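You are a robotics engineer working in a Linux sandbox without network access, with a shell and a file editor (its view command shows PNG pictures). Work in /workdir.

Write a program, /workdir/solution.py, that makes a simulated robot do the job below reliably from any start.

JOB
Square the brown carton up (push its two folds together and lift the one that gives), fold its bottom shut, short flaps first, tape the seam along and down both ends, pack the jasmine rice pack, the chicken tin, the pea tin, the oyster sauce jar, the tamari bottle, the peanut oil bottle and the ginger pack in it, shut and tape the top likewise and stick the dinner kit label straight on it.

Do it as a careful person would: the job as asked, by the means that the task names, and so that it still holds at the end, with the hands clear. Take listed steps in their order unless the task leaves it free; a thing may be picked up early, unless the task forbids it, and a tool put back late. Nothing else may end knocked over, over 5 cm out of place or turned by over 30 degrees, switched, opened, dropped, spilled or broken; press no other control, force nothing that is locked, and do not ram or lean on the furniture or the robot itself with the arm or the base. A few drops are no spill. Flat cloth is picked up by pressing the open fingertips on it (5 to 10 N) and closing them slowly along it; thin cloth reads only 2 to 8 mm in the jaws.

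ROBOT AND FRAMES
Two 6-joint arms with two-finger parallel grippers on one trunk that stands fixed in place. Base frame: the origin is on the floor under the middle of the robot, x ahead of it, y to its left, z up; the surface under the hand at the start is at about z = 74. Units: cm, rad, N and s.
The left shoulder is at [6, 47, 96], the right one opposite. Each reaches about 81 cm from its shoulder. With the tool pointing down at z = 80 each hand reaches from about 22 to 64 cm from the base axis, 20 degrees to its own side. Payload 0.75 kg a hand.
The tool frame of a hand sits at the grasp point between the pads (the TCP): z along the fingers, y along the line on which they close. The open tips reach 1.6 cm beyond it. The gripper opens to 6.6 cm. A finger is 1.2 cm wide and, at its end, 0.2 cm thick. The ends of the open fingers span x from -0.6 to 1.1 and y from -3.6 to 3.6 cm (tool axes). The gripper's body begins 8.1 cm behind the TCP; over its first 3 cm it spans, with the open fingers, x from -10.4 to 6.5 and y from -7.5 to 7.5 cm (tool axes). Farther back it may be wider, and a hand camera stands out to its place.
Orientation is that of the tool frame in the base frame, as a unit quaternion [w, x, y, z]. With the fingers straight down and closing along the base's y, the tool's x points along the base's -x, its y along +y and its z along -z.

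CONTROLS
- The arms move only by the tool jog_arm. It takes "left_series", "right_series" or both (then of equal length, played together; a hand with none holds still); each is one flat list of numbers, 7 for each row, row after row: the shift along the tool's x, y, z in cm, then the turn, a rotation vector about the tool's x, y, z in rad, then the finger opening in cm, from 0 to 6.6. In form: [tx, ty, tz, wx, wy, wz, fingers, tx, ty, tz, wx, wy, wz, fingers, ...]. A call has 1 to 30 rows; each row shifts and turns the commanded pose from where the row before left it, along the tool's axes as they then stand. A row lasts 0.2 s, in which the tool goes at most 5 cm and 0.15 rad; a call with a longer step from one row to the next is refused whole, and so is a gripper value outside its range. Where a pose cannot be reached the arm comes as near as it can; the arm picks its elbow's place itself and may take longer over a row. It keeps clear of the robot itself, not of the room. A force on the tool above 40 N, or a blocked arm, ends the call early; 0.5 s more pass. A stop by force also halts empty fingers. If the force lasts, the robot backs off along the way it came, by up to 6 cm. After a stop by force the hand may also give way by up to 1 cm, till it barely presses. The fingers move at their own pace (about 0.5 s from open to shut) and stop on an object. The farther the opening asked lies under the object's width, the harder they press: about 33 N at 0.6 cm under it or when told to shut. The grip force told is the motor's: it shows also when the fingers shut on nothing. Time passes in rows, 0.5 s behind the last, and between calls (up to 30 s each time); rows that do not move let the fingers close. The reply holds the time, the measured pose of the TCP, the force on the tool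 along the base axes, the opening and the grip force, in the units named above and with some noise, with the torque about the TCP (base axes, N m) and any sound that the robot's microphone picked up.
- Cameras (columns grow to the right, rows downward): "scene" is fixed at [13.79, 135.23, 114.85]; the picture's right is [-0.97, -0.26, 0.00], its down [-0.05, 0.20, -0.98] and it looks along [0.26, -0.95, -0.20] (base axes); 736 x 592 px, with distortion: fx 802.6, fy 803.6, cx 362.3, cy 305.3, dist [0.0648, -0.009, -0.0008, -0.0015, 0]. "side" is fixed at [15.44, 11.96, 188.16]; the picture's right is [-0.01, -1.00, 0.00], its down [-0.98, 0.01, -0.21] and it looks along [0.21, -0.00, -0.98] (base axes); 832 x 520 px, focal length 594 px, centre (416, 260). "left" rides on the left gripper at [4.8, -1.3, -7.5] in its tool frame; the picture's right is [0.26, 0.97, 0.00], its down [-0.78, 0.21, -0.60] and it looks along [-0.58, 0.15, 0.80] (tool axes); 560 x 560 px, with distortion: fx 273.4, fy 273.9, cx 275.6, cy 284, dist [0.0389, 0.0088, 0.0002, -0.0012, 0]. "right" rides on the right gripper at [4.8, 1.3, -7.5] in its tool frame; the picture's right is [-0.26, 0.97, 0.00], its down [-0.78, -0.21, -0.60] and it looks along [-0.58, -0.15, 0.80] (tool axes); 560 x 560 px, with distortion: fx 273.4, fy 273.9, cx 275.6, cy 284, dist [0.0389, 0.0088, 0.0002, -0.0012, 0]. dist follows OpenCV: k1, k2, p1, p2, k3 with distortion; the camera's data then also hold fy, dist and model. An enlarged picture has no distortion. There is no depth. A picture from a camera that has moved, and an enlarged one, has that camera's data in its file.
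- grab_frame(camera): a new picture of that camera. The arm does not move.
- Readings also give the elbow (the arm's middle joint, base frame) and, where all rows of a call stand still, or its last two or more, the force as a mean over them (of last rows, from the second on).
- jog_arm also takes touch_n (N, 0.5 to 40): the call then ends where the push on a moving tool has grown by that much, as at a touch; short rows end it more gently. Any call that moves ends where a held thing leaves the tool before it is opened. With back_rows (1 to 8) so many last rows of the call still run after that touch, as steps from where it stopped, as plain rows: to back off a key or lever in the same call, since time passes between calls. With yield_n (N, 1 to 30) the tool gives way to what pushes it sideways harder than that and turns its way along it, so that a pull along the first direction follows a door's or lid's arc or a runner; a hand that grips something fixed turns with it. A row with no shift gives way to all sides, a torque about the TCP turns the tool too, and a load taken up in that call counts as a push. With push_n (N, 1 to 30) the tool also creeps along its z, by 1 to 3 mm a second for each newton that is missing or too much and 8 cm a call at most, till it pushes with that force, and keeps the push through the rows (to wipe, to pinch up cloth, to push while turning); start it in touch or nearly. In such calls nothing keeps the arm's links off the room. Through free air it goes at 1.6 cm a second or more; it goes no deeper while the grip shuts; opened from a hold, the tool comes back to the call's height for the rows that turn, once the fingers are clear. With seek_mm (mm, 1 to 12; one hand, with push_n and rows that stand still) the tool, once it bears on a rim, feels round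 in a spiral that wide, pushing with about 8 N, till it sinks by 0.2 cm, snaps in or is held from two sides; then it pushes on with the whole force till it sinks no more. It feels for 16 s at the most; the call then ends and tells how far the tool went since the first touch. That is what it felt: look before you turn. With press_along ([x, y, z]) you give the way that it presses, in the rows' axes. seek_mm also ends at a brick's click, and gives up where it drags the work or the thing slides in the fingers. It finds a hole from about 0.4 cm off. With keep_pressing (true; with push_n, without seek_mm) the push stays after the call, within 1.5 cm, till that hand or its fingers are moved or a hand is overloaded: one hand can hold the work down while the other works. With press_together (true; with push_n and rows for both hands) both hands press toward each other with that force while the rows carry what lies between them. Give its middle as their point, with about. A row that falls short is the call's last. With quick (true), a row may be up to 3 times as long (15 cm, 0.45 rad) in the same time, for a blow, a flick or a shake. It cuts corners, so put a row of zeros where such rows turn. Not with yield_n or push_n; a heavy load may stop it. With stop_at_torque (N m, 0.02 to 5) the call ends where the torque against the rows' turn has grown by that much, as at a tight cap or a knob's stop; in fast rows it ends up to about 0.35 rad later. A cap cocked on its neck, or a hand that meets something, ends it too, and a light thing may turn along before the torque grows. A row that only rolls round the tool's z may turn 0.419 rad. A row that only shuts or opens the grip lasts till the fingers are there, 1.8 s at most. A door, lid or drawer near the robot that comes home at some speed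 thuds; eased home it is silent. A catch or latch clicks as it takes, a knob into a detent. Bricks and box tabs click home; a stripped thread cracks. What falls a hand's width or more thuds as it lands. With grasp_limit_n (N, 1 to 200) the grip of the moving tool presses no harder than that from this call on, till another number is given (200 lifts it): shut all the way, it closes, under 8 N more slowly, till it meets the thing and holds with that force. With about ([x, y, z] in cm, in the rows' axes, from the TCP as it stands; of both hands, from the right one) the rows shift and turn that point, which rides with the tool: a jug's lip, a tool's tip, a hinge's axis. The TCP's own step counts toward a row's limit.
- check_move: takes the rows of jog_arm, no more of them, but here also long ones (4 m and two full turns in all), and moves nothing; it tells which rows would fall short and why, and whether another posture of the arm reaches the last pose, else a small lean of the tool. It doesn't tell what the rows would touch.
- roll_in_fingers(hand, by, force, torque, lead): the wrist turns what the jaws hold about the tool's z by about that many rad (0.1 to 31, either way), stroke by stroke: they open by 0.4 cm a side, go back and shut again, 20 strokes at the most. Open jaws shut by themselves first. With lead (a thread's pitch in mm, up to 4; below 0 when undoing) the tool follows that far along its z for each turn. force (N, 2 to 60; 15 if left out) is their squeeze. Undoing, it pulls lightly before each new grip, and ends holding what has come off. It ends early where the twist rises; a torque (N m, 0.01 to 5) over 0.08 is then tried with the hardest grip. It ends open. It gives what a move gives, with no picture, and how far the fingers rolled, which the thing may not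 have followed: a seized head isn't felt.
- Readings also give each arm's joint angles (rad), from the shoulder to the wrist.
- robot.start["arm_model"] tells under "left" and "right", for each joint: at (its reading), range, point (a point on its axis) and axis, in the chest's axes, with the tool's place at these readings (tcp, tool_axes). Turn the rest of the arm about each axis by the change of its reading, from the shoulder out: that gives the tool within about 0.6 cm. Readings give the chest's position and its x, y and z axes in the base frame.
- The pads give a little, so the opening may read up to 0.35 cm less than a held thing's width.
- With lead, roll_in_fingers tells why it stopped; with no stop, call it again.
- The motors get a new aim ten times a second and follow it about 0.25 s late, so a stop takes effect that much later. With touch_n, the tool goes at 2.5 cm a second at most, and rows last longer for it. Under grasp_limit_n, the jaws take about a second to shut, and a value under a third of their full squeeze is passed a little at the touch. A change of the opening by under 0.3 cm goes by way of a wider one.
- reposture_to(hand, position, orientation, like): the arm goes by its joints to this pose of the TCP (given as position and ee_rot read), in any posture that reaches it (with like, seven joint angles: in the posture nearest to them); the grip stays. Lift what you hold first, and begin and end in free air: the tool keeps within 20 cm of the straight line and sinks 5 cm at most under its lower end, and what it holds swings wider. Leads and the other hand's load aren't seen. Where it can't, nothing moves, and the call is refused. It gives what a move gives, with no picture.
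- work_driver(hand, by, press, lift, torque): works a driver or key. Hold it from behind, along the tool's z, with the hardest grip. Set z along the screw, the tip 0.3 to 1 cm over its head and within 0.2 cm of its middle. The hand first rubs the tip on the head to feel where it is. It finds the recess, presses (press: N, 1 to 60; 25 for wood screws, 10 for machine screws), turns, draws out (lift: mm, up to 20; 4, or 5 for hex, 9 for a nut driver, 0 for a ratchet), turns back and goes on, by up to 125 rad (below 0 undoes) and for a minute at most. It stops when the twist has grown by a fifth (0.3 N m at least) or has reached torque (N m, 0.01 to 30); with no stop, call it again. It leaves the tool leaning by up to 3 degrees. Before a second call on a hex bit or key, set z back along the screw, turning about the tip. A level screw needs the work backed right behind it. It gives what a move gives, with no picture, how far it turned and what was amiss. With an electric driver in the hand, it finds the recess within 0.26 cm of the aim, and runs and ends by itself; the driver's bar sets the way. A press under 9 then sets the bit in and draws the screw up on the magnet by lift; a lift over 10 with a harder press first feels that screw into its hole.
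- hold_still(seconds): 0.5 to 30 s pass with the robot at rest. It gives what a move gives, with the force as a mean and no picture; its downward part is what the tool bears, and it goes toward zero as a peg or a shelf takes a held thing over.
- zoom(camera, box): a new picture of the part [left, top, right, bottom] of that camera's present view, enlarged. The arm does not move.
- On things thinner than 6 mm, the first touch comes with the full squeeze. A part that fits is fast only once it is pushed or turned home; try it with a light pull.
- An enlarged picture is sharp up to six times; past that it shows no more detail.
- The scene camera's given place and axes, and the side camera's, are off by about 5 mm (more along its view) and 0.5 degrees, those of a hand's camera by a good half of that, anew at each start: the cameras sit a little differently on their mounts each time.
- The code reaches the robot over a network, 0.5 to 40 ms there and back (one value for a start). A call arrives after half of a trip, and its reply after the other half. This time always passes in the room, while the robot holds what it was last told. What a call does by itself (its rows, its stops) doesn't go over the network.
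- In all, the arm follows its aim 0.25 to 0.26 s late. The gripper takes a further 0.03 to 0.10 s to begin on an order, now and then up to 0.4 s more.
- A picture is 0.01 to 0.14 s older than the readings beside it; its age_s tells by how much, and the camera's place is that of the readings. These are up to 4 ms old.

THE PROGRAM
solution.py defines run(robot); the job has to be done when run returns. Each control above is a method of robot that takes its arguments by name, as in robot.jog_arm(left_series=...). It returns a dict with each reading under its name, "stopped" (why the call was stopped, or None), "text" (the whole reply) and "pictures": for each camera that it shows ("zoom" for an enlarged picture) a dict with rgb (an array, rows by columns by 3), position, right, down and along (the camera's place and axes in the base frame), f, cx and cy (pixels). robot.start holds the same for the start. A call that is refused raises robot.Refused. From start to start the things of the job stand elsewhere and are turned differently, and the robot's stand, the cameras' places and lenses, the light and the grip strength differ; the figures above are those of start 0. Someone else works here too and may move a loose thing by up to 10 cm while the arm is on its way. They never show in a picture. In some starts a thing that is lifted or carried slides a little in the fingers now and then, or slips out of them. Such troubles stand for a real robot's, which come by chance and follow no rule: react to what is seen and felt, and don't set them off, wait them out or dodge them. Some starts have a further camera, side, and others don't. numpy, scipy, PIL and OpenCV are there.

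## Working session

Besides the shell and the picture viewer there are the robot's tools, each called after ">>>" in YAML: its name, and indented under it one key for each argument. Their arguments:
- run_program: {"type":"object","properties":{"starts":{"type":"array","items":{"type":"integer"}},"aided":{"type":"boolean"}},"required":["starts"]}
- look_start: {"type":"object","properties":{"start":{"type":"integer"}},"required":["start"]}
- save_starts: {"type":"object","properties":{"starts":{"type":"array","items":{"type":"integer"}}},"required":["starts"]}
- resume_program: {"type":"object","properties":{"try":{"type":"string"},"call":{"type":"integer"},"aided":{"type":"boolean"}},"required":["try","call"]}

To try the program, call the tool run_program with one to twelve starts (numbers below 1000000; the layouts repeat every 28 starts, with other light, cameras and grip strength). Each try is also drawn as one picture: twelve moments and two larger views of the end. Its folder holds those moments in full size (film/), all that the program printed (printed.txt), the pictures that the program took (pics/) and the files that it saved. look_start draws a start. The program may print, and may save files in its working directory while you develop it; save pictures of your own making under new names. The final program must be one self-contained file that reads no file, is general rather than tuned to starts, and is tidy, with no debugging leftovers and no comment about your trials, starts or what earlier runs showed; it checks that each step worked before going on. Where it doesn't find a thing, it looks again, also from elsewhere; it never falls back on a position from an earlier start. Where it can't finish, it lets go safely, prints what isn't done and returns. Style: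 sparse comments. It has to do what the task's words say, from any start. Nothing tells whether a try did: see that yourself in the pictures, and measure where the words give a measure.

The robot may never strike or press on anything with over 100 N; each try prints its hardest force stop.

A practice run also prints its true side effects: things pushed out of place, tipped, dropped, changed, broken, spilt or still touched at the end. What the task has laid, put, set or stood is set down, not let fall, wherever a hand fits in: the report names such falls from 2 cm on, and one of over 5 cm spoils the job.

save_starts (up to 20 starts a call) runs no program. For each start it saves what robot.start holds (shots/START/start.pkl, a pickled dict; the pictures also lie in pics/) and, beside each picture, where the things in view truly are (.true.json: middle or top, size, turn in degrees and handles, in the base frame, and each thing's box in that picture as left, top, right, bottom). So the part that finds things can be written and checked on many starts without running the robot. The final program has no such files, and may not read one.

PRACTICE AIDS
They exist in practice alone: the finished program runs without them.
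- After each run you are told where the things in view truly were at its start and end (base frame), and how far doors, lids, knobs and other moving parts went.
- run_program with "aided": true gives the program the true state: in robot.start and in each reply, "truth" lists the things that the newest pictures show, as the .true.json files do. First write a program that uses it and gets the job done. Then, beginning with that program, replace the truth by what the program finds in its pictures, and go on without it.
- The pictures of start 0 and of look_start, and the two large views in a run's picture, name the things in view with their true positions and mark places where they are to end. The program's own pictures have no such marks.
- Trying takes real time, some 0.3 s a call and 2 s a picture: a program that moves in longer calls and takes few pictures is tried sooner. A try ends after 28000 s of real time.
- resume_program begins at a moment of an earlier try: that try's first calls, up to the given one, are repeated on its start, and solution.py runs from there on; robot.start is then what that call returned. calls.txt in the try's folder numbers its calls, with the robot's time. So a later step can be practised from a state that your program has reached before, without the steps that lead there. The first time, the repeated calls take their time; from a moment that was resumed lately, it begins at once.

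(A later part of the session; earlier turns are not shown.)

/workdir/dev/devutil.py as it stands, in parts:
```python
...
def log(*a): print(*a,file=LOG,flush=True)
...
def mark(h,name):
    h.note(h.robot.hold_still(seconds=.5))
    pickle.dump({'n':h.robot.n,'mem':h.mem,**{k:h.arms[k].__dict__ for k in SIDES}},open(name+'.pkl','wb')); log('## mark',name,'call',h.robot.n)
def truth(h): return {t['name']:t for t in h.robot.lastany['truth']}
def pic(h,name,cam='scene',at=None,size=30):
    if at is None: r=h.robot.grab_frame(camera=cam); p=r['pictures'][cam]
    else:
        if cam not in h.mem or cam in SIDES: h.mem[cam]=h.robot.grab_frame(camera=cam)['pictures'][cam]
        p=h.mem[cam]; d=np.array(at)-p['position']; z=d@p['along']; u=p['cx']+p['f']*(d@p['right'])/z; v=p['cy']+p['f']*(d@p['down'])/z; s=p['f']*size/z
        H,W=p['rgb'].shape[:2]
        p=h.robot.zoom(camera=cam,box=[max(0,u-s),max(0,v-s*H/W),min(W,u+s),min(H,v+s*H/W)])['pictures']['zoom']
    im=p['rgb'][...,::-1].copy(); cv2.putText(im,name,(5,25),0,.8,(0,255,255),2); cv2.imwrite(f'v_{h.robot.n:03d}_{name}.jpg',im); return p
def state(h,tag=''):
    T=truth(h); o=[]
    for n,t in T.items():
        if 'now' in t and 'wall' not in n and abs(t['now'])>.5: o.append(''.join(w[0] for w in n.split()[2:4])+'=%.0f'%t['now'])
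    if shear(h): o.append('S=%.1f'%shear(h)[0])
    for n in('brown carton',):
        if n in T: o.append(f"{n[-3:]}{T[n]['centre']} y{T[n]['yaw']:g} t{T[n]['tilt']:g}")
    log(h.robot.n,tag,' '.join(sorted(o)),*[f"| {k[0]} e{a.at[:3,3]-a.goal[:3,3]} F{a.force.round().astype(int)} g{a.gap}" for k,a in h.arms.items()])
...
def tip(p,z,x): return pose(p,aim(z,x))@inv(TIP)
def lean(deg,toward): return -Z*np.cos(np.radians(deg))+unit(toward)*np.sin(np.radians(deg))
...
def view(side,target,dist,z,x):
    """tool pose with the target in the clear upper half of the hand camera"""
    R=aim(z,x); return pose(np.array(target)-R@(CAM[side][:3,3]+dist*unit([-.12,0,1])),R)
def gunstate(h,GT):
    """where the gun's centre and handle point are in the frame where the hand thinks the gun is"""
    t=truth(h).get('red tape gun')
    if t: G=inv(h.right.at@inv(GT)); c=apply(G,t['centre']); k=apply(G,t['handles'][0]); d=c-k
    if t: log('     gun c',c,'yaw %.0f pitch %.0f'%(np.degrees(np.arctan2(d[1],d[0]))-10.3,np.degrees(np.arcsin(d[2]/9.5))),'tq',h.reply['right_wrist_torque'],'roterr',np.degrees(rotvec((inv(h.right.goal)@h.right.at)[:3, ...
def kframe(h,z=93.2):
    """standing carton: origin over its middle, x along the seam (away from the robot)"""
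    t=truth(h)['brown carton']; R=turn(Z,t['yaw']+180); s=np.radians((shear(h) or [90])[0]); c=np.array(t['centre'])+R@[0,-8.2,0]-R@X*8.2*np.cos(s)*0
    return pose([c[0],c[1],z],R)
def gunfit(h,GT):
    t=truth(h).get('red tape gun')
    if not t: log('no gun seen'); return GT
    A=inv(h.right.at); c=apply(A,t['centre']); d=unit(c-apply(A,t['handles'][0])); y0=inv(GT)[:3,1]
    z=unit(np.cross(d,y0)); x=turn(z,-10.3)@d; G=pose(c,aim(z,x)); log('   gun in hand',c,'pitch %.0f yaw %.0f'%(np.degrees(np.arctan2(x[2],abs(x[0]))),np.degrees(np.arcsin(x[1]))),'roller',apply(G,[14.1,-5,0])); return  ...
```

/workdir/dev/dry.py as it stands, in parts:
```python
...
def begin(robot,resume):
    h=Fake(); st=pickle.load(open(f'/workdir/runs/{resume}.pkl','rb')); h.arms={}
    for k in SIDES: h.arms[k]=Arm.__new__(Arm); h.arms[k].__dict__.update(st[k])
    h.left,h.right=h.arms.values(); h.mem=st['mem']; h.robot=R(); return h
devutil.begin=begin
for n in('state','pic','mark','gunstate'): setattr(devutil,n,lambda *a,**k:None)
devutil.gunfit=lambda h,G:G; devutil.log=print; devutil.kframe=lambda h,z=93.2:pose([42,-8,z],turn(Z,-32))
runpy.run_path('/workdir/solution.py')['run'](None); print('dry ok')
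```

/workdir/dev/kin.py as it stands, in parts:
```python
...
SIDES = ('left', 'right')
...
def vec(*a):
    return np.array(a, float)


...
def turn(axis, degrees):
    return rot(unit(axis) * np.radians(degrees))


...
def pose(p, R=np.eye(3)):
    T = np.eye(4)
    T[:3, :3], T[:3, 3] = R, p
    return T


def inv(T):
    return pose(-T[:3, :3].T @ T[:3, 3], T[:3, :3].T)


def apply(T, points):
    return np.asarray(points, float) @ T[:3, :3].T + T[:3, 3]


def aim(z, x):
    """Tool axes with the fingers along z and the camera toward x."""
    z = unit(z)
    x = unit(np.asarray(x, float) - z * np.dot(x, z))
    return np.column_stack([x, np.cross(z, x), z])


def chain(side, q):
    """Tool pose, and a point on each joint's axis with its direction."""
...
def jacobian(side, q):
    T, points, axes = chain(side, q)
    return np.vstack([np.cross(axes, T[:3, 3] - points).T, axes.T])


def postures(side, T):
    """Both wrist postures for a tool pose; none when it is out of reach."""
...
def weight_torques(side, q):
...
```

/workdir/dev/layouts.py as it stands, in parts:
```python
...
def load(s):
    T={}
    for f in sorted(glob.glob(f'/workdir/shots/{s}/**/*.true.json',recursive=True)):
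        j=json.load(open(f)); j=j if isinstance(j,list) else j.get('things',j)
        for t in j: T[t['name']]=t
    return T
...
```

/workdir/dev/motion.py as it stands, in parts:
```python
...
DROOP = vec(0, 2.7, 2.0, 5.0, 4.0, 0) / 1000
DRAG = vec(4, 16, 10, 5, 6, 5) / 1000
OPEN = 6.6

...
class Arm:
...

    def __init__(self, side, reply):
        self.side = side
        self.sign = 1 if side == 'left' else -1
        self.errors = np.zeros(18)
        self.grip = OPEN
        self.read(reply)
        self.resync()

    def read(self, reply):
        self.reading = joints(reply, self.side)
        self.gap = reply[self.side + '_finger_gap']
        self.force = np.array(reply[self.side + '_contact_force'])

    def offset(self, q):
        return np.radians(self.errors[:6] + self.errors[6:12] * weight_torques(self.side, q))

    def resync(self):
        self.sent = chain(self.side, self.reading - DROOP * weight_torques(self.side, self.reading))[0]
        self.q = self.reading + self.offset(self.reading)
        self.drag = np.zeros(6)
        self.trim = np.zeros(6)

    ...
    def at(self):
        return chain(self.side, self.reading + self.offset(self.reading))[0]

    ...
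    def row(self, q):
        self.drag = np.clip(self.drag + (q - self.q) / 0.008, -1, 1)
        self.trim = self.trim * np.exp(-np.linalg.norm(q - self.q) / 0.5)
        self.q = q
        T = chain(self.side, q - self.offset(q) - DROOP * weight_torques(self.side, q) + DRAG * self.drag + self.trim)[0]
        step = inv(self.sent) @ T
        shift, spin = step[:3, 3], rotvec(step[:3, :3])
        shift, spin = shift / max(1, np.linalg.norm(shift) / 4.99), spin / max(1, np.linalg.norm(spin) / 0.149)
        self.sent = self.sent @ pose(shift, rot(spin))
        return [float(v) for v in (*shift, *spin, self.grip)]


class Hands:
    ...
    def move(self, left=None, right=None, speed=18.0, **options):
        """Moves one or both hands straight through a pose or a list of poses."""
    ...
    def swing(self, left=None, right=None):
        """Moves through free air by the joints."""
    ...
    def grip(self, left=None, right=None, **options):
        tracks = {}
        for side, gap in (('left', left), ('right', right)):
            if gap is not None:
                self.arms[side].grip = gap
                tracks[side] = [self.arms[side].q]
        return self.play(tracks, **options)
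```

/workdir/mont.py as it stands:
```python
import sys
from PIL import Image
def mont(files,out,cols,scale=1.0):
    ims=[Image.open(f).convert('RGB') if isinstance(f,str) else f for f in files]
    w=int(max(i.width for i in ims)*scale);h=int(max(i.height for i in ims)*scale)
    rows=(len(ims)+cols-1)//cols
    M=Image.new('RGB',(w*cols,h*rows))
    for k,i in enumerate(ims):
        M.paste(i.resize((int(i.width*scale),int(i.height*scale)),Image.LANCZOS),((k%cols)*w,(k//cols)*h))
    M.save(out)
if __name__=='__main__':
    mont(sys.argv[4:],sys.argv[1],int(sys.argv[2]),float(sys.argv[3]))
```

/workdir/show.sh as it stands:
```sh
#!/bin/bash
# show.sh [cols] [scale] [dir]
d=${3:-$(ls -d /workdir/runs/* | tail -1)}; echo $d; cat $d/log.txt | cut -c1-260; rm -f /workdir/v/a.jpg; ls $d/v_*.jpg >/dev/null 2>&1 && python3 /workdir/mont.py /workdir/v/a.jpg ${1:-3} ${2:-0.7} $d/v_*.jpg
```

View /workdir/v/a.jpg

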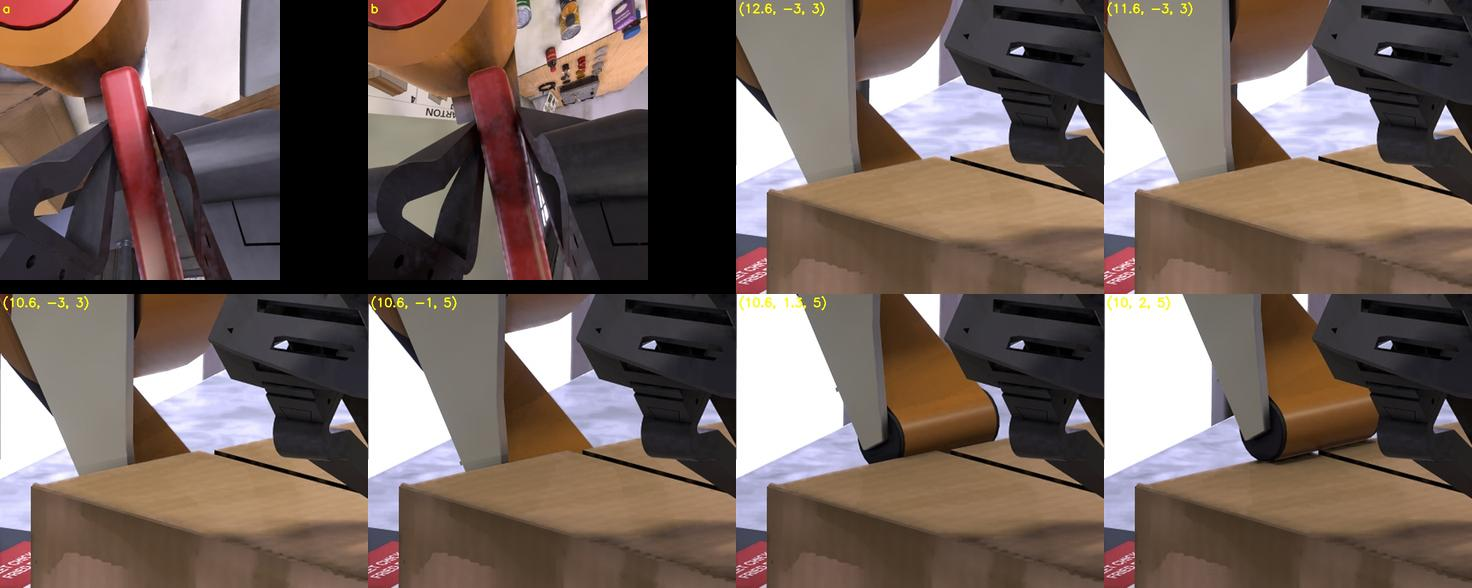

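```bash
cd /workdir; sed -i 's/pose(\[42,-8,z\],turn(Z,-32))/pose([42.9,-7,z],turn(Z,-21))/' dev/dry.py; cat > solution.py <<'E'
import sys; sys.path.insert(0,'/workdir/dev')
from devutil import *
def run(robot):
    h=begin(robot,'041_start26/mid'); K=kframe(h); GT=h.mem['GT']
    def P(x,z,a): return K@pose([x,0,z],np.column_stack([-Z,X,-Y])@turn(Z,a))@pose([-14.1,5,0])@GT
    h.move([pose([0,0,3])@h.left.goal,pose([0,14,5])@h.left.goal])
    H=K@tip([5,6.5,-.9],lean(45,-Y),Y); h.move(right=P(-5,1,20),speed=4); h.swing(pose([2,5,3])@H); h.move([pose([0,0,3])@H,H],speed=6); state(h); mark(h,'side')
    for a in((-10,1.2,45),(-12,1.2,65),(-12.5,0,65),(-12,-1.5,65),(-11.7,-3,65),(-11.7,-5,65)):
        h.move(right=P(*a),speed=4); state(h,a); gunstate(h,GT)
    pic(h,'down','scene',apply(K,[-12,0,-2]),8); mark(h,'down')
    for a in((-12.2,-5,50),(-12.5,-5,40),(-13,-5,30),(-16,-4,30),(-17,3,20)):
        h.move(right=P(*a),speed=4); state(h,a)
    h.move(right=pose([5,-20,6])@h.right.goal); GT=gunfit(h,GT)
    G=pose([46.25,-34,76.9],turn(Z,5)); G0=pose([-4.5,-1.7,0.3],aim(-Z,X))
    h.swing(right=pose([4,0,25])@G@G0@pose([0,0,0],turn(Z,15))); h.move(right=[pose([4,0,11])@G@G0,G@G0],speed=8); h.grip(right=4.5); h.move(right=pose([0,0,12])@G@G0)
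    h.move([pose([0,0,3])@h.left.goal,pose([0,12,5])@h.left.goal]); state(h); mark(h,'taped')
    h.swing(view('left',apply(K,[-11,0,-3]),18,[.5,-1,-.9],-Z),view('right',apply(K,[11,0,-3]),20,[-.1,1,-.5],-Z)); pic(h,'far','right',apply(K,[11,0,-3]),10)
    pic(h,'near','left',apply(K,[-11,0,-3]),10); mark(h,'looked')
E
python3 dev/dry.py 2>&1 | tail -8
```

```text
    ends = {side: q if q.ndim == 1 else self.arms[side].relaxed(q)
                                        ~~~~~~~~~~~~~~~~~~~~~~~^^^
  File "/workdir/dev/motion.py", line 58, in relaxed
    return self.solve(T, np.zeros(6))
           ~~~~~~~~~~^^^^^^^^^^^^^^^^
  File "/workdir/dev/motion.py", line 53, in solve
    raise Trouble(f'the {self.side} hand cannot reach {T[:3, 3].round()}')
motion.Trouble: the left hand cannot reach [52.  3. 97.]
```

```bash
cd /workdir; sed -i 's/H=K@tip(\[5,6.5,-.9\],lean(45,-Y),Y)/H=K@tip([3,5.5,-.9],lean(45,.5*X-Y),Y-.5*X)/' solution.py; python3 dev/dry.py 2>&1 | tail -8
```

```text
dry ok
```

>>> resume_program:
  try: "041_start26"
  call: 158
  aided: true

```text
start 26: the program ran to its end; ended at 354 s after 31 calls; force stops 0; side effects: none; picture: runs/042_start26/film.png
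truly, at the start (base frame, cm): brown carton middle [44.7, 8.0, 74.2], turned -90.0 degrees; jasmine rice pack middle [31.3, 38.6, 78.4], turned 162.0 degrees; brown carton inside top [39.7, 8.0, 82.3], turned -90.0 degrees; chicken tin middle [53.1, 30.5, 77.0], turned 168.0 degrees; pea tin middle [63.1, 13.4, 77.7], turned 106.0 degrees; oyster sauce jar middle [35.6, 47.8, 77.3], turned -118.0 degrees; tamari bottle middle [61.1, 44.0, 78.5], turned 158.0 degrees; peanut oil bottle middle [52.9, 22.9, 78.0], turned 94.0 degrees; ginger pack middle [38.9, 40.2, 77.0], turned 29.0 degrees; dinner kit label middle [66.7, -31.0, 81.5], turned -90.0 degrees; brown carton back bottom flap middle [35.1, -8.0, 75.1], turned to 0.0 degrees (shut 90.0, open 0.0); brown carton front bottom flap middle [35.1, 8.0, 74.2], turned to 0.0 degrees (shut 90.0, open 0.0); brown carton left bottom flap middle [35.5, 11.0, 74.8], turned to 0.0 degrees (shut 90.0, open 0.0); brown carton back wall middle [44.7, -8.0, 75.1], turned to 178.0 degrees (shut 90.0, open 0.0); brown carton left wall middle [44.7, 11.0, 74.8], turned to 2.0 degrees (shut 90.0, open 0.0); brown carton back top flap middle [54.3, -8.0, 75.1], turned to 0.0 degrees (shut 90.0, open 0.0)
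truly, at the end (base frame, cm): brown carton middle [45.8, 0.6, 87.6], turned 159.0 degrees; jasmine rice pack middle [31.3, 38.6, 78.4], turned 162.0 degrees; brown carton inside top [42.8, -7.0, 92.6], turned 159.0 degrees; chicken tin middle [53.1, 30.5, 77.0], turned 168.0 degrees; pea tin middle [63.1, 13.4, 77.7], turned 106.0 degrees; oyster sauce jar middle [35.6, 47.8, 77.3], turned -118.0 degrees; tamari bottle middle [61.1, 44.0, 78.5], turned 158.0 degrees; peanut oil bottle middle [52.9, 22.9, 78.0], turned 94.0 degrees; ginger pack middle [38.9, 40.2, 77.0], turned 29.0 degrees; dinner kit label middle [66.7, -31.0, 81.5], turned -90.0 degrees; brown carton right bottom flap middle [35.8, -4.4, 92.5], turned to 94.6 degrees (shut 90.0, open 0.0); brown carton right wall middle [32.1, -2.8, 87.6], turned to 87.6 degrees (shut 90.0, open 0.0); brown carton left bottom flap middle [49.2, -9.4, 92.8], turned to 90.2 degrees (shut 90.0, open 0.0); brown carton left wall middle [52.9, -11.0, 87.6], turned to 87.6 degrees (shut 90.0, open 0.0); brown carton front bottom flap middle [44.3, -3.2, 93.2], turned to 90.3 degrees (shut 90.0, open 0.0); brown carton back bottom flap middle [40.7, -10.6, 93.2], turned to 90.2 degrees (shut 90.0, open 0.0)
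truly, parts that move: brown carton back bottom flap turns from 90 (shut) to 0 (open) degrees: 0 at the start, 0 to 90.3 on the way, 90.2 at the end; brown carton front bottom flap turns from 90 (shut) to 0 (open) degrees: 0 at the start, 0 to 90.3 on the way, 90.3 at the end; brown carton left bottom flap turns from 90 (shut) to 0 (open) degrees: 0 at the start, 0 to 90.2 on the way, 90.2 at the end; brown carton back wall turns from 90 (shut) to 0 (open) degrees: 178 at the start, 92.4 to 178 on the way, 92.4 at the end; brown carton left wall turns from 90 (shut) to 0 (open) degrees: 2 at the start, 2 to 87.6 on the way, 87.6 at the end; brown carton back top flap turns from 90 (shut) to 0 (open) degrees: 0 at the start, 0 to 0 on the way, 0 at the end; brown carton right bottom flap turns from 90 (shut) to 0 (open) degrees: 94.6 at the start, 94.6 to 94.6 on the way, 94.6 at the end; brown carton right wall turns from 90 (shut) to 0 (open) degrees: 87.6 at the start, 87.6 to 87.6 on the way, 87.6 at the end
```

```bash
cd /workdir; ./show.sh 3 0.7 | sed 's/S=.*ton/ /' | cut -c1-170
```

```text
/workdir/runs/042_start26
   -- call 160 {'heard': 'rip, rip'}
162   [45.8, 0.6, 87.6] y159 t90 | l e[ 0.2 -0.5  1.5] F[ 8 -7 14] g6.56 | r e[ 0.  -0.   0.3] F[5 7 6] g2.19
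## mark side call 163
   -- call 164 {'heard': 'rip, rip'}
164 (-10, 1.2, 45)  [45.8, 0.6, 87.6] y159 t90 | l e[ 0.1 -0.5  1.5] F[ 6 -3 13] g6.56 | r e[ 0.  -0.  -0.3] F[ 1 -1  3] g2.19
     gun c [ 0.1  0.5 -0.3] yaw 1 pitch 1 tq [-0.05, -0.26, 0.11] roterr [ 0.1  0.6 -1.3]
   -- call 165 {'heard': 'rip'}
165 (-12, 1.2, 65)  [45.8, 0.6, 87.6] y159 t90 | l e[ 0.2 -0.5  1.5] F[ 6 -3 14] g6.56 | r e[ 0.  -0.2 -0.8] F[ 2 -8 -1] g2.19
     gun c [ 0.1  0.8 -0.4] yaw 1 pitch 0 tq [-0.05, 0.01, 0.15] roterr [-0.6  0.5 -1.3]
166 (-12.5, 0, 65)  [45.8, 0.6, 87.6] y159 t90 | l e[ 0.2 -0.5  1.5] F[ 5 -3 13] g6.56 | r e[ 0.1  0.  -0.1] F[ 0 -2  5] g2.18
     gun c [ 0.   0.7 -0.3] yaw 1 pitch 1 tq [-0.37, -0.45, 0.19] roterr [ 0.2 -0.1 -2.5]
167 (-12, -1.5, 65)  [45.8, 0.6, 87.6] y159 t90 | l e[ 0.1 -0.5  1.4] F[ 4 -4 12] g6.56 | r e[-0.3  0.3  0.4] F[-4  3  7] g2.22
     gun c [-0.2  1.  -0.3] yaw 4 pitch 2 tq [-0.25, -0.75, -0.22] roterr [ 0.5 -1.  -2.7]
168 (-11.7, -3, 65)  [45.8, 0.6, 87.6] y159 t90 | l e[ 0.1 -0.5  1.4] F[ 4 -4 13] g6.56 | r e[-0.1  0.5  0.3] F[-1  3  7] g2.39
     gun c [-0.3  1.4 -0.2] yaw 9 pitch 2 tq [-0.36, -1.15, -0.05] roterr [ 0.6 -0.8 -4. ]
   -- call 169 {'heard': 'rip'}
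169 (-11.7, -5, 65)  [45.8, 0.6, 87.6] y159 t90 | l e[ 0.1 -0.5  1.4] F[ 4 -2 13] g6.56 | r e[0.  0.4 0.4] F[0 4 8] g2.6
     gun c [-0.6  1.8 -0.1] yaw 14 pitch 4 tq [-0.54, -1.15, 0.24] roterr [ 0.6 -0.9 -5. ]
## mark down call 171
172 (-12.2, -5, 50)  [45.8, 0.6, 87.6] y159 t90 | l e[ 0.1 -0.5  1.5] F[ 3 -2 13] g6.56 | r e[-0.2  0.1  0.4] F[-1  0  1] g2.74
173 (-12.5, -5, 40)  [45.8, 0.6, 87.6] y159 t90 | l e[ 0.1 -0.4  1.4] F[ 3 -2 13] g6.56 | r e[-0.2  0.3  1.1] F[-2  0  3] g2.84
174 (-13, -5, 30)  [45.8, 0.6, 87.6] y159 t90 | l e[ 0.1 -0.5  1.4] F[ 2 -1 13] g6.56 | r e[-0.2  0.3  1.8] F[-3 -1  7] g2.9
175 (-16, -4, 30)  [45.8, 0.6, 87.6] y159 t90 | l e[ 0.1 -0.5  1.4] F[ 2  0 12] g6.56 | r e[ 0.3 -0.2  1.1] F[ 1 -9  3] g2.93
   -- call 176 {'heard': 'snap'}
176 (-17, 3, 20)  [45.8, 0.6, 87.6] y159 t90 | l e[ 0.1 -0.5  1.4] F[ 2 -2 11] g6.56 | r e[-0.   0.4 -1.7] F[  0   1 -10] g2.23
   gun in hand [ 5.2 -1.2  3.4] pitch 36 yaw 3 roller [16.4  4.5 11.4]
182   [45.8, 0.6, 87.6] y159 t90 | l e[ 0.2 -0.  -0.7] F[10 -6  0] g6.56 | r e[ 0.1 -0.2 -0.1] F[ 0 -1 -5] g4.45
## mark taped call 183
## mark looked call 189
```

View /workdir/v/a.jpg

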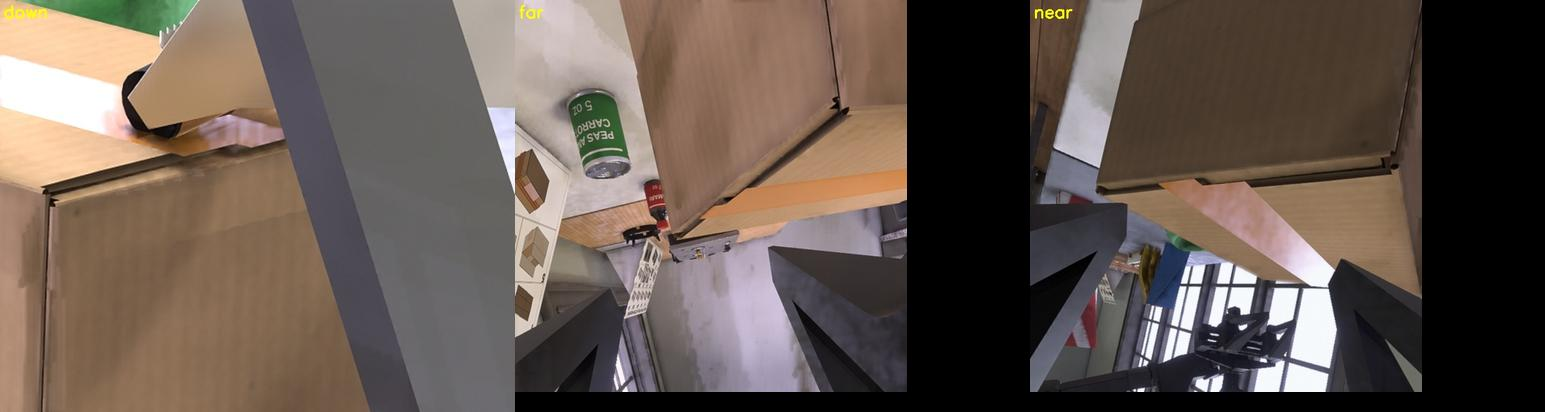

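```bash
cd /workdir; sed -i 's/-R@X\*8.2\*np.cos(s)\*0/-R@X*8.2*np.cos(s)/' dev/devutil.py; sed -i 's/pose(\[42.9,-7,z\]/pose([42.5,-6.9,z]/' dev/dry.py; cat > solution.py <<'E'
import sys; sys.path.insert(0,'/workdir/dev')
from devutil import *
def run(robot):
    h=begin(robot,'041_start26/wall'); K=kframe(h); GT=h.mem['GT']
    def P(x,z,a): return K@pose([x,0,z],np.column_stack([-Z,X,-Y])@turn(Z,a))@pose([-14.1,5,0])@GT
    def st(a):
        G=inv(K)@h.right.at@inv(GT); log(h.robot.n,a,'roller',apply(G,[14.1,-5,0]),'tq %.2f'%(K[:3,1]@h.reply['right_wrist_torque']),'gap',h.right.gap)
    for x,a in((11,-7),(10,-7),(9,-7),(8,-7),(6.5,-7)):
        h.move(right=[P(14,-3,a),P(x,-3,a)],speed=5); st((x,a)); h.move(right=P(x,-1,a),speed=3); st('up'); h.move(right=[P(14,-1,0),P(17.5,-1,12)],speed=5); st('away'); pic(h,str(x),'scene',apply(K,[16,0,0]),7)
E
python3 dev/dry.py 2>&1 | tail -8
```

```text
    ~~~~~~~~~~~~~~~~~~~~~~~~~~~~~~~~~~~~~~~~~~~~~^^^^^^
  File "/workdir/solution.py", line 9, in run
    h.move(right=[P(14,-3,a),P(x,-3,a)],speed=5); st((x,a)); h.move(right=P(x,-1,a),speed=3); st('up'); h.move(right=[P(14,-1,0),P(17.5,-1,12)],speed=5); st('away'); pic(h,str(x),'scene',apply(K,[16,0,0]),7)
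                                                  ~~^^^^^^^
  File "/workdir/solution.py", line 7, in st
    G=inv(K)@h.right.at@inv(GT); log(h.robot.n,a,'roller',apply(G,[14.1,-5,0]),'tq %.2f'%(K[:3,1]@h.reply['right_wrist_torque']),'gap',h.right.gap)
                                                                                                  ^^^^^^^
AttributeError: 'Fake' object has no attribute 'reply'
```

```bash
cd /workdir; sed -i "s/h.robot=R(); return h/h.robot=R(); h.reply={'right_wrist_torque':np.zeros(3)}; return h/" dev/dry.py; python3 dev/dry.py 2>&1 | tail -2
```

```text
0 away roller [17.5 -0.  -1. ] tq 0.00 gap 2.16
dry ok
```

>>> resume_program:
  try: "041_start26"
  call: 143
  aided: true

```text
start 26: the program ran to its end; ended at 321 s after 20 calls; force stops 0; side effects: kit carton back bottom is still touched; kit carton front bottom is still touched; kit gun is still touched; picture: runs/043_start26/film.png
truly, at the start (base frame, cm): brown carton middle [44.7, 8.0, 74.2], turned -90.0 degrees; jasmine rice pack middle [31.3, 38.6, 78.4], turned 162.0 degrees; brown carton inside top [39.7, 8.0, 82.3], turned -90.0 degrees; chicken tin middle [53.1, 30.5, 77.0], turned 168.0 degrees; pea tin middle [63.1, 13.4, 77.7], turned 106.0 degrees; oyster sauce jar middle [35.6, 47.8, 77.3], turned -118.0 degrees; tamari bottle middle [61.1, 44.0, 78.5], turned 158.0 degrees; peanut oil bottle middle [52.9, 22.9, 78.0], turned 94.0 degrees; ginger pack middle [38.9, 40.2, 77.0], turned 29.0 degrees; dinner kit label middle [66.7, -31.0, 81.5], turned -90.0 degrees; brown carton back bottom flap middle [35.1, -8.0, 75.1], turned to 0.0 degrees (shut 90.0, open 0.0); brown carton front bottom flap middle [35.1, 8.0,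 74.2], turned to 0.0 degrees (shut 90.0, open 0.0); brown carton left bottom flap middle [35.5, 11.0, 74.8], turned to 0.0 degrees (shut 90.0, open 0.0); brown carton back wall middle [44.7, -8.0, 75.1], turned to 178.0 degrees (shut 90.0, open 0.0); brown carton left wall middle [44.7, 11.0, 74.8], turned to 2.0 degrees (shut 90.0, open 0.0); brown carton back top flap middle [54.3, -8.0, 75.1], turned to 0.0 degrees (shut 90.0, open 0.0)
truly, at the end (base frame, cm): brown carton middle [45.8, 0.7, 87.6], turned 159.0 degrees; jasmine rice pack middle [31.3, 38.6, 78.4], turned 162.0 degrees; brown carton inside top [42.9, -6.9, 92.6], turned 159.0 degrees; chicken tin middle [53.1, 30.5, 77.0], turned 168.0 degrees; pea tin middle [63.1, 13.4, 77.7], turned 106.0 degrees; oyster sauce jar middle [35.6, 47.8, 77.3], turned -118.0 degrees; tamari bottle middle [61.1, 44.0, 78.5], turned 158.0 degrees; peanut oil bottle middle [52.9, 22.9, 78.0], turned 94.0 degrees; ginger pack middle [38.9, 40.2, 77.0], turned 29.0 degrees; dinner kit label middle [66.7, -31.0, 81.5], turned -90.0 degrees; brown carton right bottom flap middle [35.8, -4.4, 92.5], turned to 94.6 degrees (shut 90.0, open 0.0); brown carton front bottom flap middle [44.3, -3.1, 93.2], turned to 90.3 degrees (shut 90.0, open 0.0); brown carton back bottom flap middle [40.7, -10.5, 93.3], turned to 89.4 degrees (shut 90.0, open 0.0); red tape gun middle [61.0, -14.1, 104.0], turned -34.0 degrees; brown carton right wall middle [32.1, -2.8, 87.6], turned to 87.6 degrees (shut 90.0, open 0.0); brown carton left bottom flap middle [49.2, -9.3, 92.8], turned to 90.0 degrees (shut 90.0, open 0.0)
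truly, parts that move: brown carton back bottom flap turns from 90 (shut) to 0 (open) degrees: 0 at the start, 0 to 89.5 on the way, 89.4 at the end; brown carton front bottom flap turns from 90 (shut) to 0 (open) degrees: 0 at the start, 0 to 90.3 on the way, 90.3 at the end; brown carton left bottom flap turns from 90 (shut) to 0 (open) degrees: 0 at the start, 0 to 90 on the way, 90 at the end; brown carton back wall turns from 90 (shut) to 0 (open) degrees: 178 at the start, 92.4 to 178 on the way, 92.4 at the end; brown carton left wall turns from 90 (shut) to 0 (open) degrees: 2 at the start, 2 to 2 on the way, 2 at the end; brown carton back top flap turns from 90 (shut) to 0 (open) degrees: 0 at the start, 0 to 0 on the way, 0 at the end; brown carton right bottom flap turns from 90 (shut) to 0 (open) degrees: 94.6 at the start, 94.6 to 94.6 on the way, 94.6 at the end; brown carton right wall turns from 90 (shut) to 0 (open) degrees: 87.6 at the start, 87.6 to 87.6 on the way, 87.6 at the end
```

```bash
cd /workdir; ./show.sh 5 0.42 | cut -c1-170
```

```text
/workdir/runs/043_start26
144 (11, -7) roller [12.2 -0.8 -4.7] tq -0.43 gap 2.19
145 up roller [12.1 -0.8 -2.4] tq -0.57 gap 2.18
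146 away roller [17.3 -0.5 -3.1] tq 0.32 gap 2.18
   -- call 148 {'heard': 'rip'}
148 (10, -7) roller [11.6 -0.9 -5. ] tq -0.69 gap 2.21
149 up roller [11.4 -0.9 -2.9] tq -0.65 gap 2.25
150 away roller [17.4 -0.3 -3.2] tq 0.34 gap 2.18
152 (9, -7) roller [10.8 -1.  -5. ] tq -0.68 gap 2.32
153 up roller [10.7 -1.  -2.8] tq -0.78 gap 2.32
154 away roller [17.2 -0.3 -3. ] tq 0.38 gap 2.18
156 (8, -7) roller [10.2 -1.1 -5.3] tq -0.96 gap 2.36
157 up roller [10.  -1.1 -3.4] tq -0.91 gap 2.38
158 away roller [17.3 -0.4 -3.1] tq 0.35 gap 2.18
160 (6.5, -7) roller [ 8.9 -0.9 -5. ] tq -0.88 gap 2.5
161 up roller [ 8.7 -1.2 -3.8] tq -1.05 gap 2.5
162 away roller [17.3 -0.4 -3. ] tq 0.29 gap 2.16
```

View /workdir/v/a.jpg

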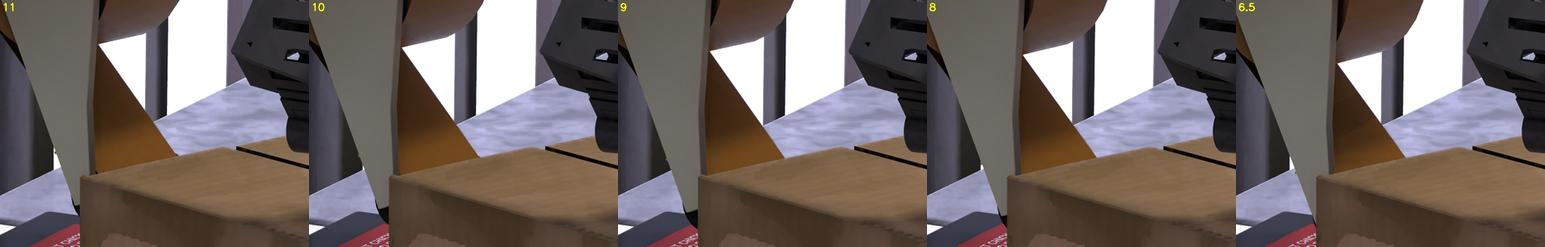

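```bash
cd /workdir
cd dev; cat > a6.py <<'E'
from motion import *
import pickle,glob
np.set_printoptions(precision=3,suppress=True,linewidth=170)
for side in SIDES:
    D=[];Tq=[];W=[];G=[];prev=None
    for f in sorted(glob.glob('../runs/*/rec.pk')):
        for r in pickle.load(open(f,'rb')):
            sent,q,F,M,drag=r[side]
            if prev is not None and np.allclose(prev,sent): continue
            prev=sent; o=postures(side,sent)
            if not o: continue
            qs=min(o,key=lambda p:np.abs(p-q).sum())
            if np.abs(qs-q).max()>.15 or abs(q[4])<.3: continue
            D.append(q-qs); Tq.append(jacobian(side,q).T@np.r_[np.array(F)/100,M]); W.append(weight_torques(side,q)); G.append(drag)
    D,Tq,W,G=map(np.array,(D,Tq,W,G)); print(side,len(D))
    for j in range(6):
        A=np.column_stack([Tq[:,j],W[:,j],np.ones(len(D))]); c=np.linalg.lstsq(A,D[:,j],rcond=None)[0]
        print(j,'K %.0f'%(1/c[0]),c*1000,'res %.4f sd %.4f'%((D[:,j]-A@c).std(),D[:,j].std()),'fric %.2f'%np.median((-Tq[:,j]*G[:,j])[abs(G[:,j])>.9]))
E
python3 a6.py
```

```text
left 114
0 K 221 [4.516 0.    0.591] res 0.0056 sd 0.0088 fric 0.03
1 K 189 [ 5.298  1.308 14.804] res 0.0165 sd 0.0204 fric 0.54
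2 K 246 [4.059 0.604 7.537] res 0.0087 sd 0.0139 fric 2.52
3 K 198 [ 5.055 15.161 -6.597] res 0.0074 sd 0.0086 fric -0.21
4 K -2243 [-0.446  6.137 -0.837] res 0.0080 sd 0.0082 fric -0.27
5 K 37 [27.378  0.     2.431] res 0.0084 sd 0.0087 fric 0.00
right 239
0 K 452 [2.212 0.    1.641] res 0.0066 sd 0.0076 fric 0.04
1 K 215 [ 4.647 -0.721 30.318] res 0.0213 sd 0.0248 fric 0.05
2 K 282 [ 3.551  4.83  -9.496] res 0.0077 sd 0.0151 fric 3.14
3 K 120 [ 8.344 13.665 -3.469] res 0.0098 sd 0.0135 fric -0.31
4 K -1823 [-0.549 -0.969 -2.207] res 0.0079 sd 0.0080 fric -1.28
5 K 16 [64.191  0.     0.054] res 0.0091 sd 0.0198 fric 0.00
```

```bash
cd /workdir; python3 - <<'E'
s=open('dev/motion.py').read()
s=s.replace("OPEN = 6.6","GIVE = vec(5, 8, 6, 40, 40, 55) / 1000\nOPEN = 6.6")
s=s.replace('''    def __init__(self, side, reply):
        self.side''','''    weight, weight_at = 0.0, np.zeros(3)

    def __init__(self, side, reply):
        self.side''')
s=s.replace('''    def resync(self):
        self.sent = chain(self.side, self.reading - DROOP * weight_torques(self.side, self.reading))[0]''','''    def support(self, q):
        """What the command needs on top of a posture to bear the arm and its load."""
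        up = Z * self.weight / 100
        load = jacobian(self.side, q).T @ np.r_[up, np.cross(chain(self.side, q)[0][:3, :3] @ self.weight_at, up)]
        return GIVE * load - DROOP * weight_torques(self.side, q)

    def resync(self):
        self.sent = chain(self.side, self.reading + self.support(self.reading))[0]''')
s=s.replace("q - self.offset(q) - DROOP * weight_torques(self.side, q) + DRAG","q - self.offset(q) + self.support(q) + DRAG")
open('dev/motion.py','w').write(s)
E
cat > solution.py <<'E'
import sys; sys.path.insert(0,'/workdir/dev')
from devutil import *
def run(robot):
    h=begin(robot,'041_start26/wall'); K=kframe(h); GT=h.mem['GT']; h.right.weight=3.5; h.right.weight_at=apply(inv(GT),[3,0,0]); h.right.trim*=0
    def P(x,z,a): return K@pose([x,0,z],np.column_stack([-Z,X,-Y])@turn(Z,a))@pose([-14.1,5,0])@GT
    def go(*A):
        for a in A:
            h.move(right=P(*a),speed=4); t=truth(h).get('red tape gun') if h.robot.n else None
            G=inv(K)@h.right.at@inv(GT); log(h.robot.n,a,'roller',apply(G,[14.1,-5,0]),'tq %.2f'%(K[:3,1]@h.reply['right_wrist_torque']),'gap',h.right.gap,h.right.force)
    go((14,-4,-5),(9.3,-4,-7),(9.3,-1,-5),(11,.8,0),(10.7,1.7,0),(10.3,.6,0),(6,.6,0),(0,.6,0))
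    h.move([pose([0,0,3])@h.left.goal,pose([0,14,5])@h.left.goal]); go((-5,.6,5))
    H=K@tip([3,5.5,-.9],lean(45,.5*X-Y),Y-.5*X); h.swing(pose([2,5,3])@H); h.move([pose([0,0,3])@H,H],speed=6); state(h); mark(h,'side')
    go((-10.8,.6,5),(-13.5,1,10),(-14.5,0,65),(-14,-1.7,65),(-11.6,-1.7,68),(-11.6,-3.5,68),(-11.6,-6,68)); mark(h,'down')
    go((-12.5,-6,50),(-12.5,-6,40),(-12.7,-6,30),(-16,-5,30),(-17,3,20))
    h.move(right=pose([5,-20,6])@h.right.goal); GT=gunfit(h,GT)
    G=pose([46.25,-34,76.9],turn(Z,5)); G0=pose([-4.5,-1.7,0.3],aim(-Z,X))
    h.swing(right=pose([4,0,25])@G@G0@pose([0,0,0],turn(Z,15))); h.move(right=pose([4,0,11])@G@G0,speed=8); h.right.weight=1; h.move(right=G@G0,speed=8); h.right.weight=0; h.grip(right=4.5); h.move(right=pose([0,0,12])@G@G0)
    h.move([pose([0,0,3])@h.left.goal,pose([0,12,5])@h.left.goal]); state(h); mark(h,'taped')
    h.swing(view('left',apply(K,[-11,0,-3]),18,[.5,-1,-.9],-Z),view('right',apply(K,[11,0,-3]),20,[-.1,1,-.5],-Z)); pic(h,'far','right',apply(K,[11,0,-3]),10)
    pic(h,'near','left',apply(K,[-11,0,-3]),10); mark(h,'looked')
E
python3 dev/dry.py 2>&1 | tail -2
```

```text
0 (-17, 3, 20) roller [-17.   0.   3.] tq 0.00 gap 2.16 [13.3  5.3  0.3]
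dry ok
```

>>> resume_program:
  try: "041_start26"
  call: 143
  aided: true

```text
start 26: the program ran to its end; ended at 357 s after 40 calls; force stops 0; side effects: none; picture: runs/044_start26/film.png
truly, at the start (base frame, cm): brown carton middle [44.7, 8.0, 74.2], turned -90.0 degrees; jasmine rice pack middle [31.3, 38.6, 78.4], turned 162.0 degrees; brown carton inside top [39.7, 8.0, 82.3], turned -90.0 degrees; chicken tin middle [53.1, 30.5, 77.0], turned 168.0 degrees; pea tin middle [63.1, 13.4, 77.7], turned 106.0 degrees; oyster sauce jar middle [35.6, 47.8, 77.3], turned -118.0 degrees; tamari bottle middle [61.1, 44.0, 78.5], turned 158.0 degrees; peanut oil bottle middle [52.9, 22.9, 78.0], turned 94.0 degrees; ginger pack middle [38.9, 40.2, 77.0], turned 29.0 degrees; dinner kit label middle [66.7, -31.0, 81.5], turned -90.0 degrees; brown carton back bottom flap middle [35.1, -8.0, 75.1], turned to 0.0 degrees (shut 90.0, open 0.0); brown carton front bottom flap middle [35.1, 8.0, 74.2], turned to 0.0 degrees (shut 90.0, open 0.0); brown carton left bottom flap middle [35.5, 11.0, 74.8], turned to 0.0 degrees (shut 90.0, open 0.0); brown carton back wall middle [44.7, -8.0, 75.1], turned to 178.0 degrees (shut 90.0, open 0.0); brown carton left wall middle [44.7, 11.0, 74.8], turned to 2.0 degrees (shut 90.0, open 0.0); brown carton back top flap middle [54.3, -8.0, 75.1], turned to 0.0 degrees (shut 90.0, open 0.0)
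truly, at the end (base frame, cm): brown carton middle [45.8, 0.7, 87.6], turned 159.0 degrees; jasmine rice pack middle [31.3, 38.6, 78.4], turned 162.0 degrees; brown carton inside top [42.9, -6.9, 92.6], turned 159.0 degrees; chicken tin middle [53.1, 30.5, 77.0], turned 168.0 degrees; pea tin middle [63.1, 13.4, 77.7], turned 106.0 degrees; oyster sauce jar middle [35.6, 47.8, 77.3], turned -118.0 degrees; tamari bottle middle [61.1, 44.0, 78.5], turned 158.0 degrees; peanut oil bottle middle [52.9, 22.9, 78.0], turned 94.0 degrees; ginger pack middle [38.9, 40.2, 77.0], turned 29.0 degrees; dinner kit label middle [66.7, -31.0, 81.5], turned -90.0 degrees; brown carton right bottom flap middle [35.9, -4.4, 92.5], turned to 94.5 degrees (shut 90.0, open 0.0); brown carton right wall middle [32.1, -2.8, 87.6], turned to 87.6 degrees (shut 90.0, open 0.0); brown carton left bottom flap middle [49.2, -9.3, 92.8], turned to 90.0 degrees (shut 90.0, open 0.0); brown carton left wall middle [53.0, -10.9, 87.6], turned to 87.6 degrees (shut 90.0, open 0.0); brown carton front bottom flap middle [44.4, -3.1, 93.2], turned to 90.3 degrees (shut 90.0, open 0.0); brown carton back bottom flap middle [40.7, -10.5, 93.2], turned to 90.1 degrees (shut 90.0, open 0.0)
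truly, parts that move: brown carton back bottom flap turns from 90 (shut) to 0 (open) degrees: 0 at the start, 0 to 90.3 on the way, 90.1 at the end; brown carton front bottom flap turns from 90 (shut) to 0 (open) degrees: 0 at the start, 0 to 90.3 on the way, 90.3 at the end; brown carton left bottom flap turns from 90 (shut) to 0 (open) degrees: 0 at the start, 0 to 90 on the way, 90 at the end; brown carton back wall turns from 90 (shut) to 0 (open) degrees: 178 at the start, 92.4 to 178 on the way, 92.4 at the end; brown carton left wall turns from 90 (shut) to 0 (open) degrees: 2 at the start, 2 to 87.6 on the way, 87.6 at the end; brown carton back top flap turns from 90 (shut) to 0 (open) degrees: 0 at the start, 0 to 0 on the way, 0 at the end; brown carton right bottom flap turns from 90 (shut) to 0 (open) degrees: 94.6 at the start, 94.5 to 94.6 on the way, 94.5 at the end; brown carton right wall turns from 90 (shut) to 0 (open) degrees: 87.6 at the start, 87.6 to 87.6 on the way, 87.6 at the end
```

```bash
cd /workdir; ./show.sh 2 0.9 | cut -c1-170
```

```text
/workdir/runs/044_start26
144 (14, -4, -5) roller [14.1  0.2 -3.1] tq -0.12 gap 2.19 [-19.2  -6.  -11.4]
   -- call 145 {'heard': 'rip'}
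145 (9.3, -4, -7) roller [11.4 -0.2 -4.4] tq -0.87 gap 2.26 [21.4  4.5 -1.5]
   -- call 146 {'heard': 'rip'}
146 (9.3, -1, -5) roller [11.1 -0.4 -1.6] tq -0.74 gap 2.26 [  2.7  -2.8 -10.7]
147 (11, 0.8, 0) roller [11.6  0.2  0.4] tq -0.18 gap 2.2 [  1.8  -1.2 -10.2]
148 (10.7, 1.7, 0) roller [11.1  0.4  1.5] tq -0.04 gap 2.18 [ 1.4 -0.7 -9.1]
   -- call 149 {'heard': 'rip'}
149 (10.3, 0.6, 0) roller [11.2  0.5  1.3] tq -0.20 gap 2.17 [19.6  5.7  6.9]
   -- call 150 {'heard': 'rip'}
150 (6, 0.6, 0) roller [6.4 0.7 1.7] tq 0.21 gap 2.17 [15.5  5.6  6.9]
   -- call 151 {'heard': 'rip'}
151 (0, 0.6, 0) roller [0.6 0.9 1.8] tq 0.26 gap 2.17 [13.3  6.6  5.4]
   -- call 153 {'heard': 'rip, rip'}
153 (-5, 0.6, 5) roller [-4.3  0.9  1.7] tq 0.13 gap 2.15 [9.  6.9 5.2]
155  S=87.6 bb=90 fb=90 lb=90 rb=95 ton[45.8, 0.7, 87.6] y159 t90 | l e[ 0.2 -0.4  1.4] F[10 -8 13] g6.59 | r e[0.3 0.1 1.1] F[8 6 2] g2.15
## mark side call 156
   -- call 157 {'heard': 'rip, rip'}
157 (-10.8, 0.6, 5) roller [-10.2   0.9   1.7] tq 0.13 gap 2.15 [8.2 8.4 4.5]
158 (-13.5, 1, 10) roller [-13.6   0.7   1. ] tq 0.20 gap 2.15 [ 5.2  8.9 -2.2]
159 (-14.5, 0, 65) roller [-14.5   0.1   0.6] tq 0.55 gap 2.15 [  1.8 -10.   -4.2]
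160 (-14, -1.7, 65) roller [-13.9   0.1  -1. ] tq 0.33 gap 2.15 [-0.9  1.8 -0.7]
   -- call 161 {'heard': 'rip'}
161 (-11.6, -1.7, 68) roller [-12.4   0.5  -1.5] tq 0.71 gap 2.22 [-5.3  2.4 -0.4]
   -- call 162 {'heard': 'rip'}
162 (-11.6, -3.5, 68) roller [-12.3   0.4  -3.2] tq 0.82 gap 2.22 [-3.5  3.1  0.9]
163 (-11.6, -6, 68) roller [-12.3   0.5  -5.6] tq 0.88 gap 2.24 [-3.9  3.7  0.3]
## mark down call 164
165 (-12.5, -6, 50) roller [-12.4  -0.2  -6.1] tq 0.19 gap 2.25 [-0.9  3.5 -9.2]
166 (-12.5, -6, 40) roller [-12.8   0.1  -6.2] tq 0.32 gap 2.25 [-1.7  7.1 -5.8]
167 (-12.7, -6, 30) roller [-13.8   0.5  -5.8] tq 0.37 gap 2.25 [-5.2  2.3 -6.8]
168 (-16, -5, 30) roller [-16.1   0.2  -4.5] tq 0.27 gap 2.25 [-0.4 -9.4 -7.8]
169 (-17, 3, 20) roller [-16.9   0.4   3. ] tq 0.12 gap 2.25 [-0.4  1.6 -9.6]
   -- call 170 {'heard': 'snap'}
   gun in hand [ 4.7 -1.2  3.3] pitch 35 yaw 2 roller [16.1  4.4 11.4]
176  bb=90 fb=90 ft=1 lb=90 rb=94 ton[45.8, 0.7, 87.6] y159 t90 | l e[-0.2  0.  -0.6] F[10 -6  0] g6.59 | r e[-0.  -0.1 -0.3] F[ 0 -1 -6] g4.52
## mark taped call 177
## mark looked call 183
```

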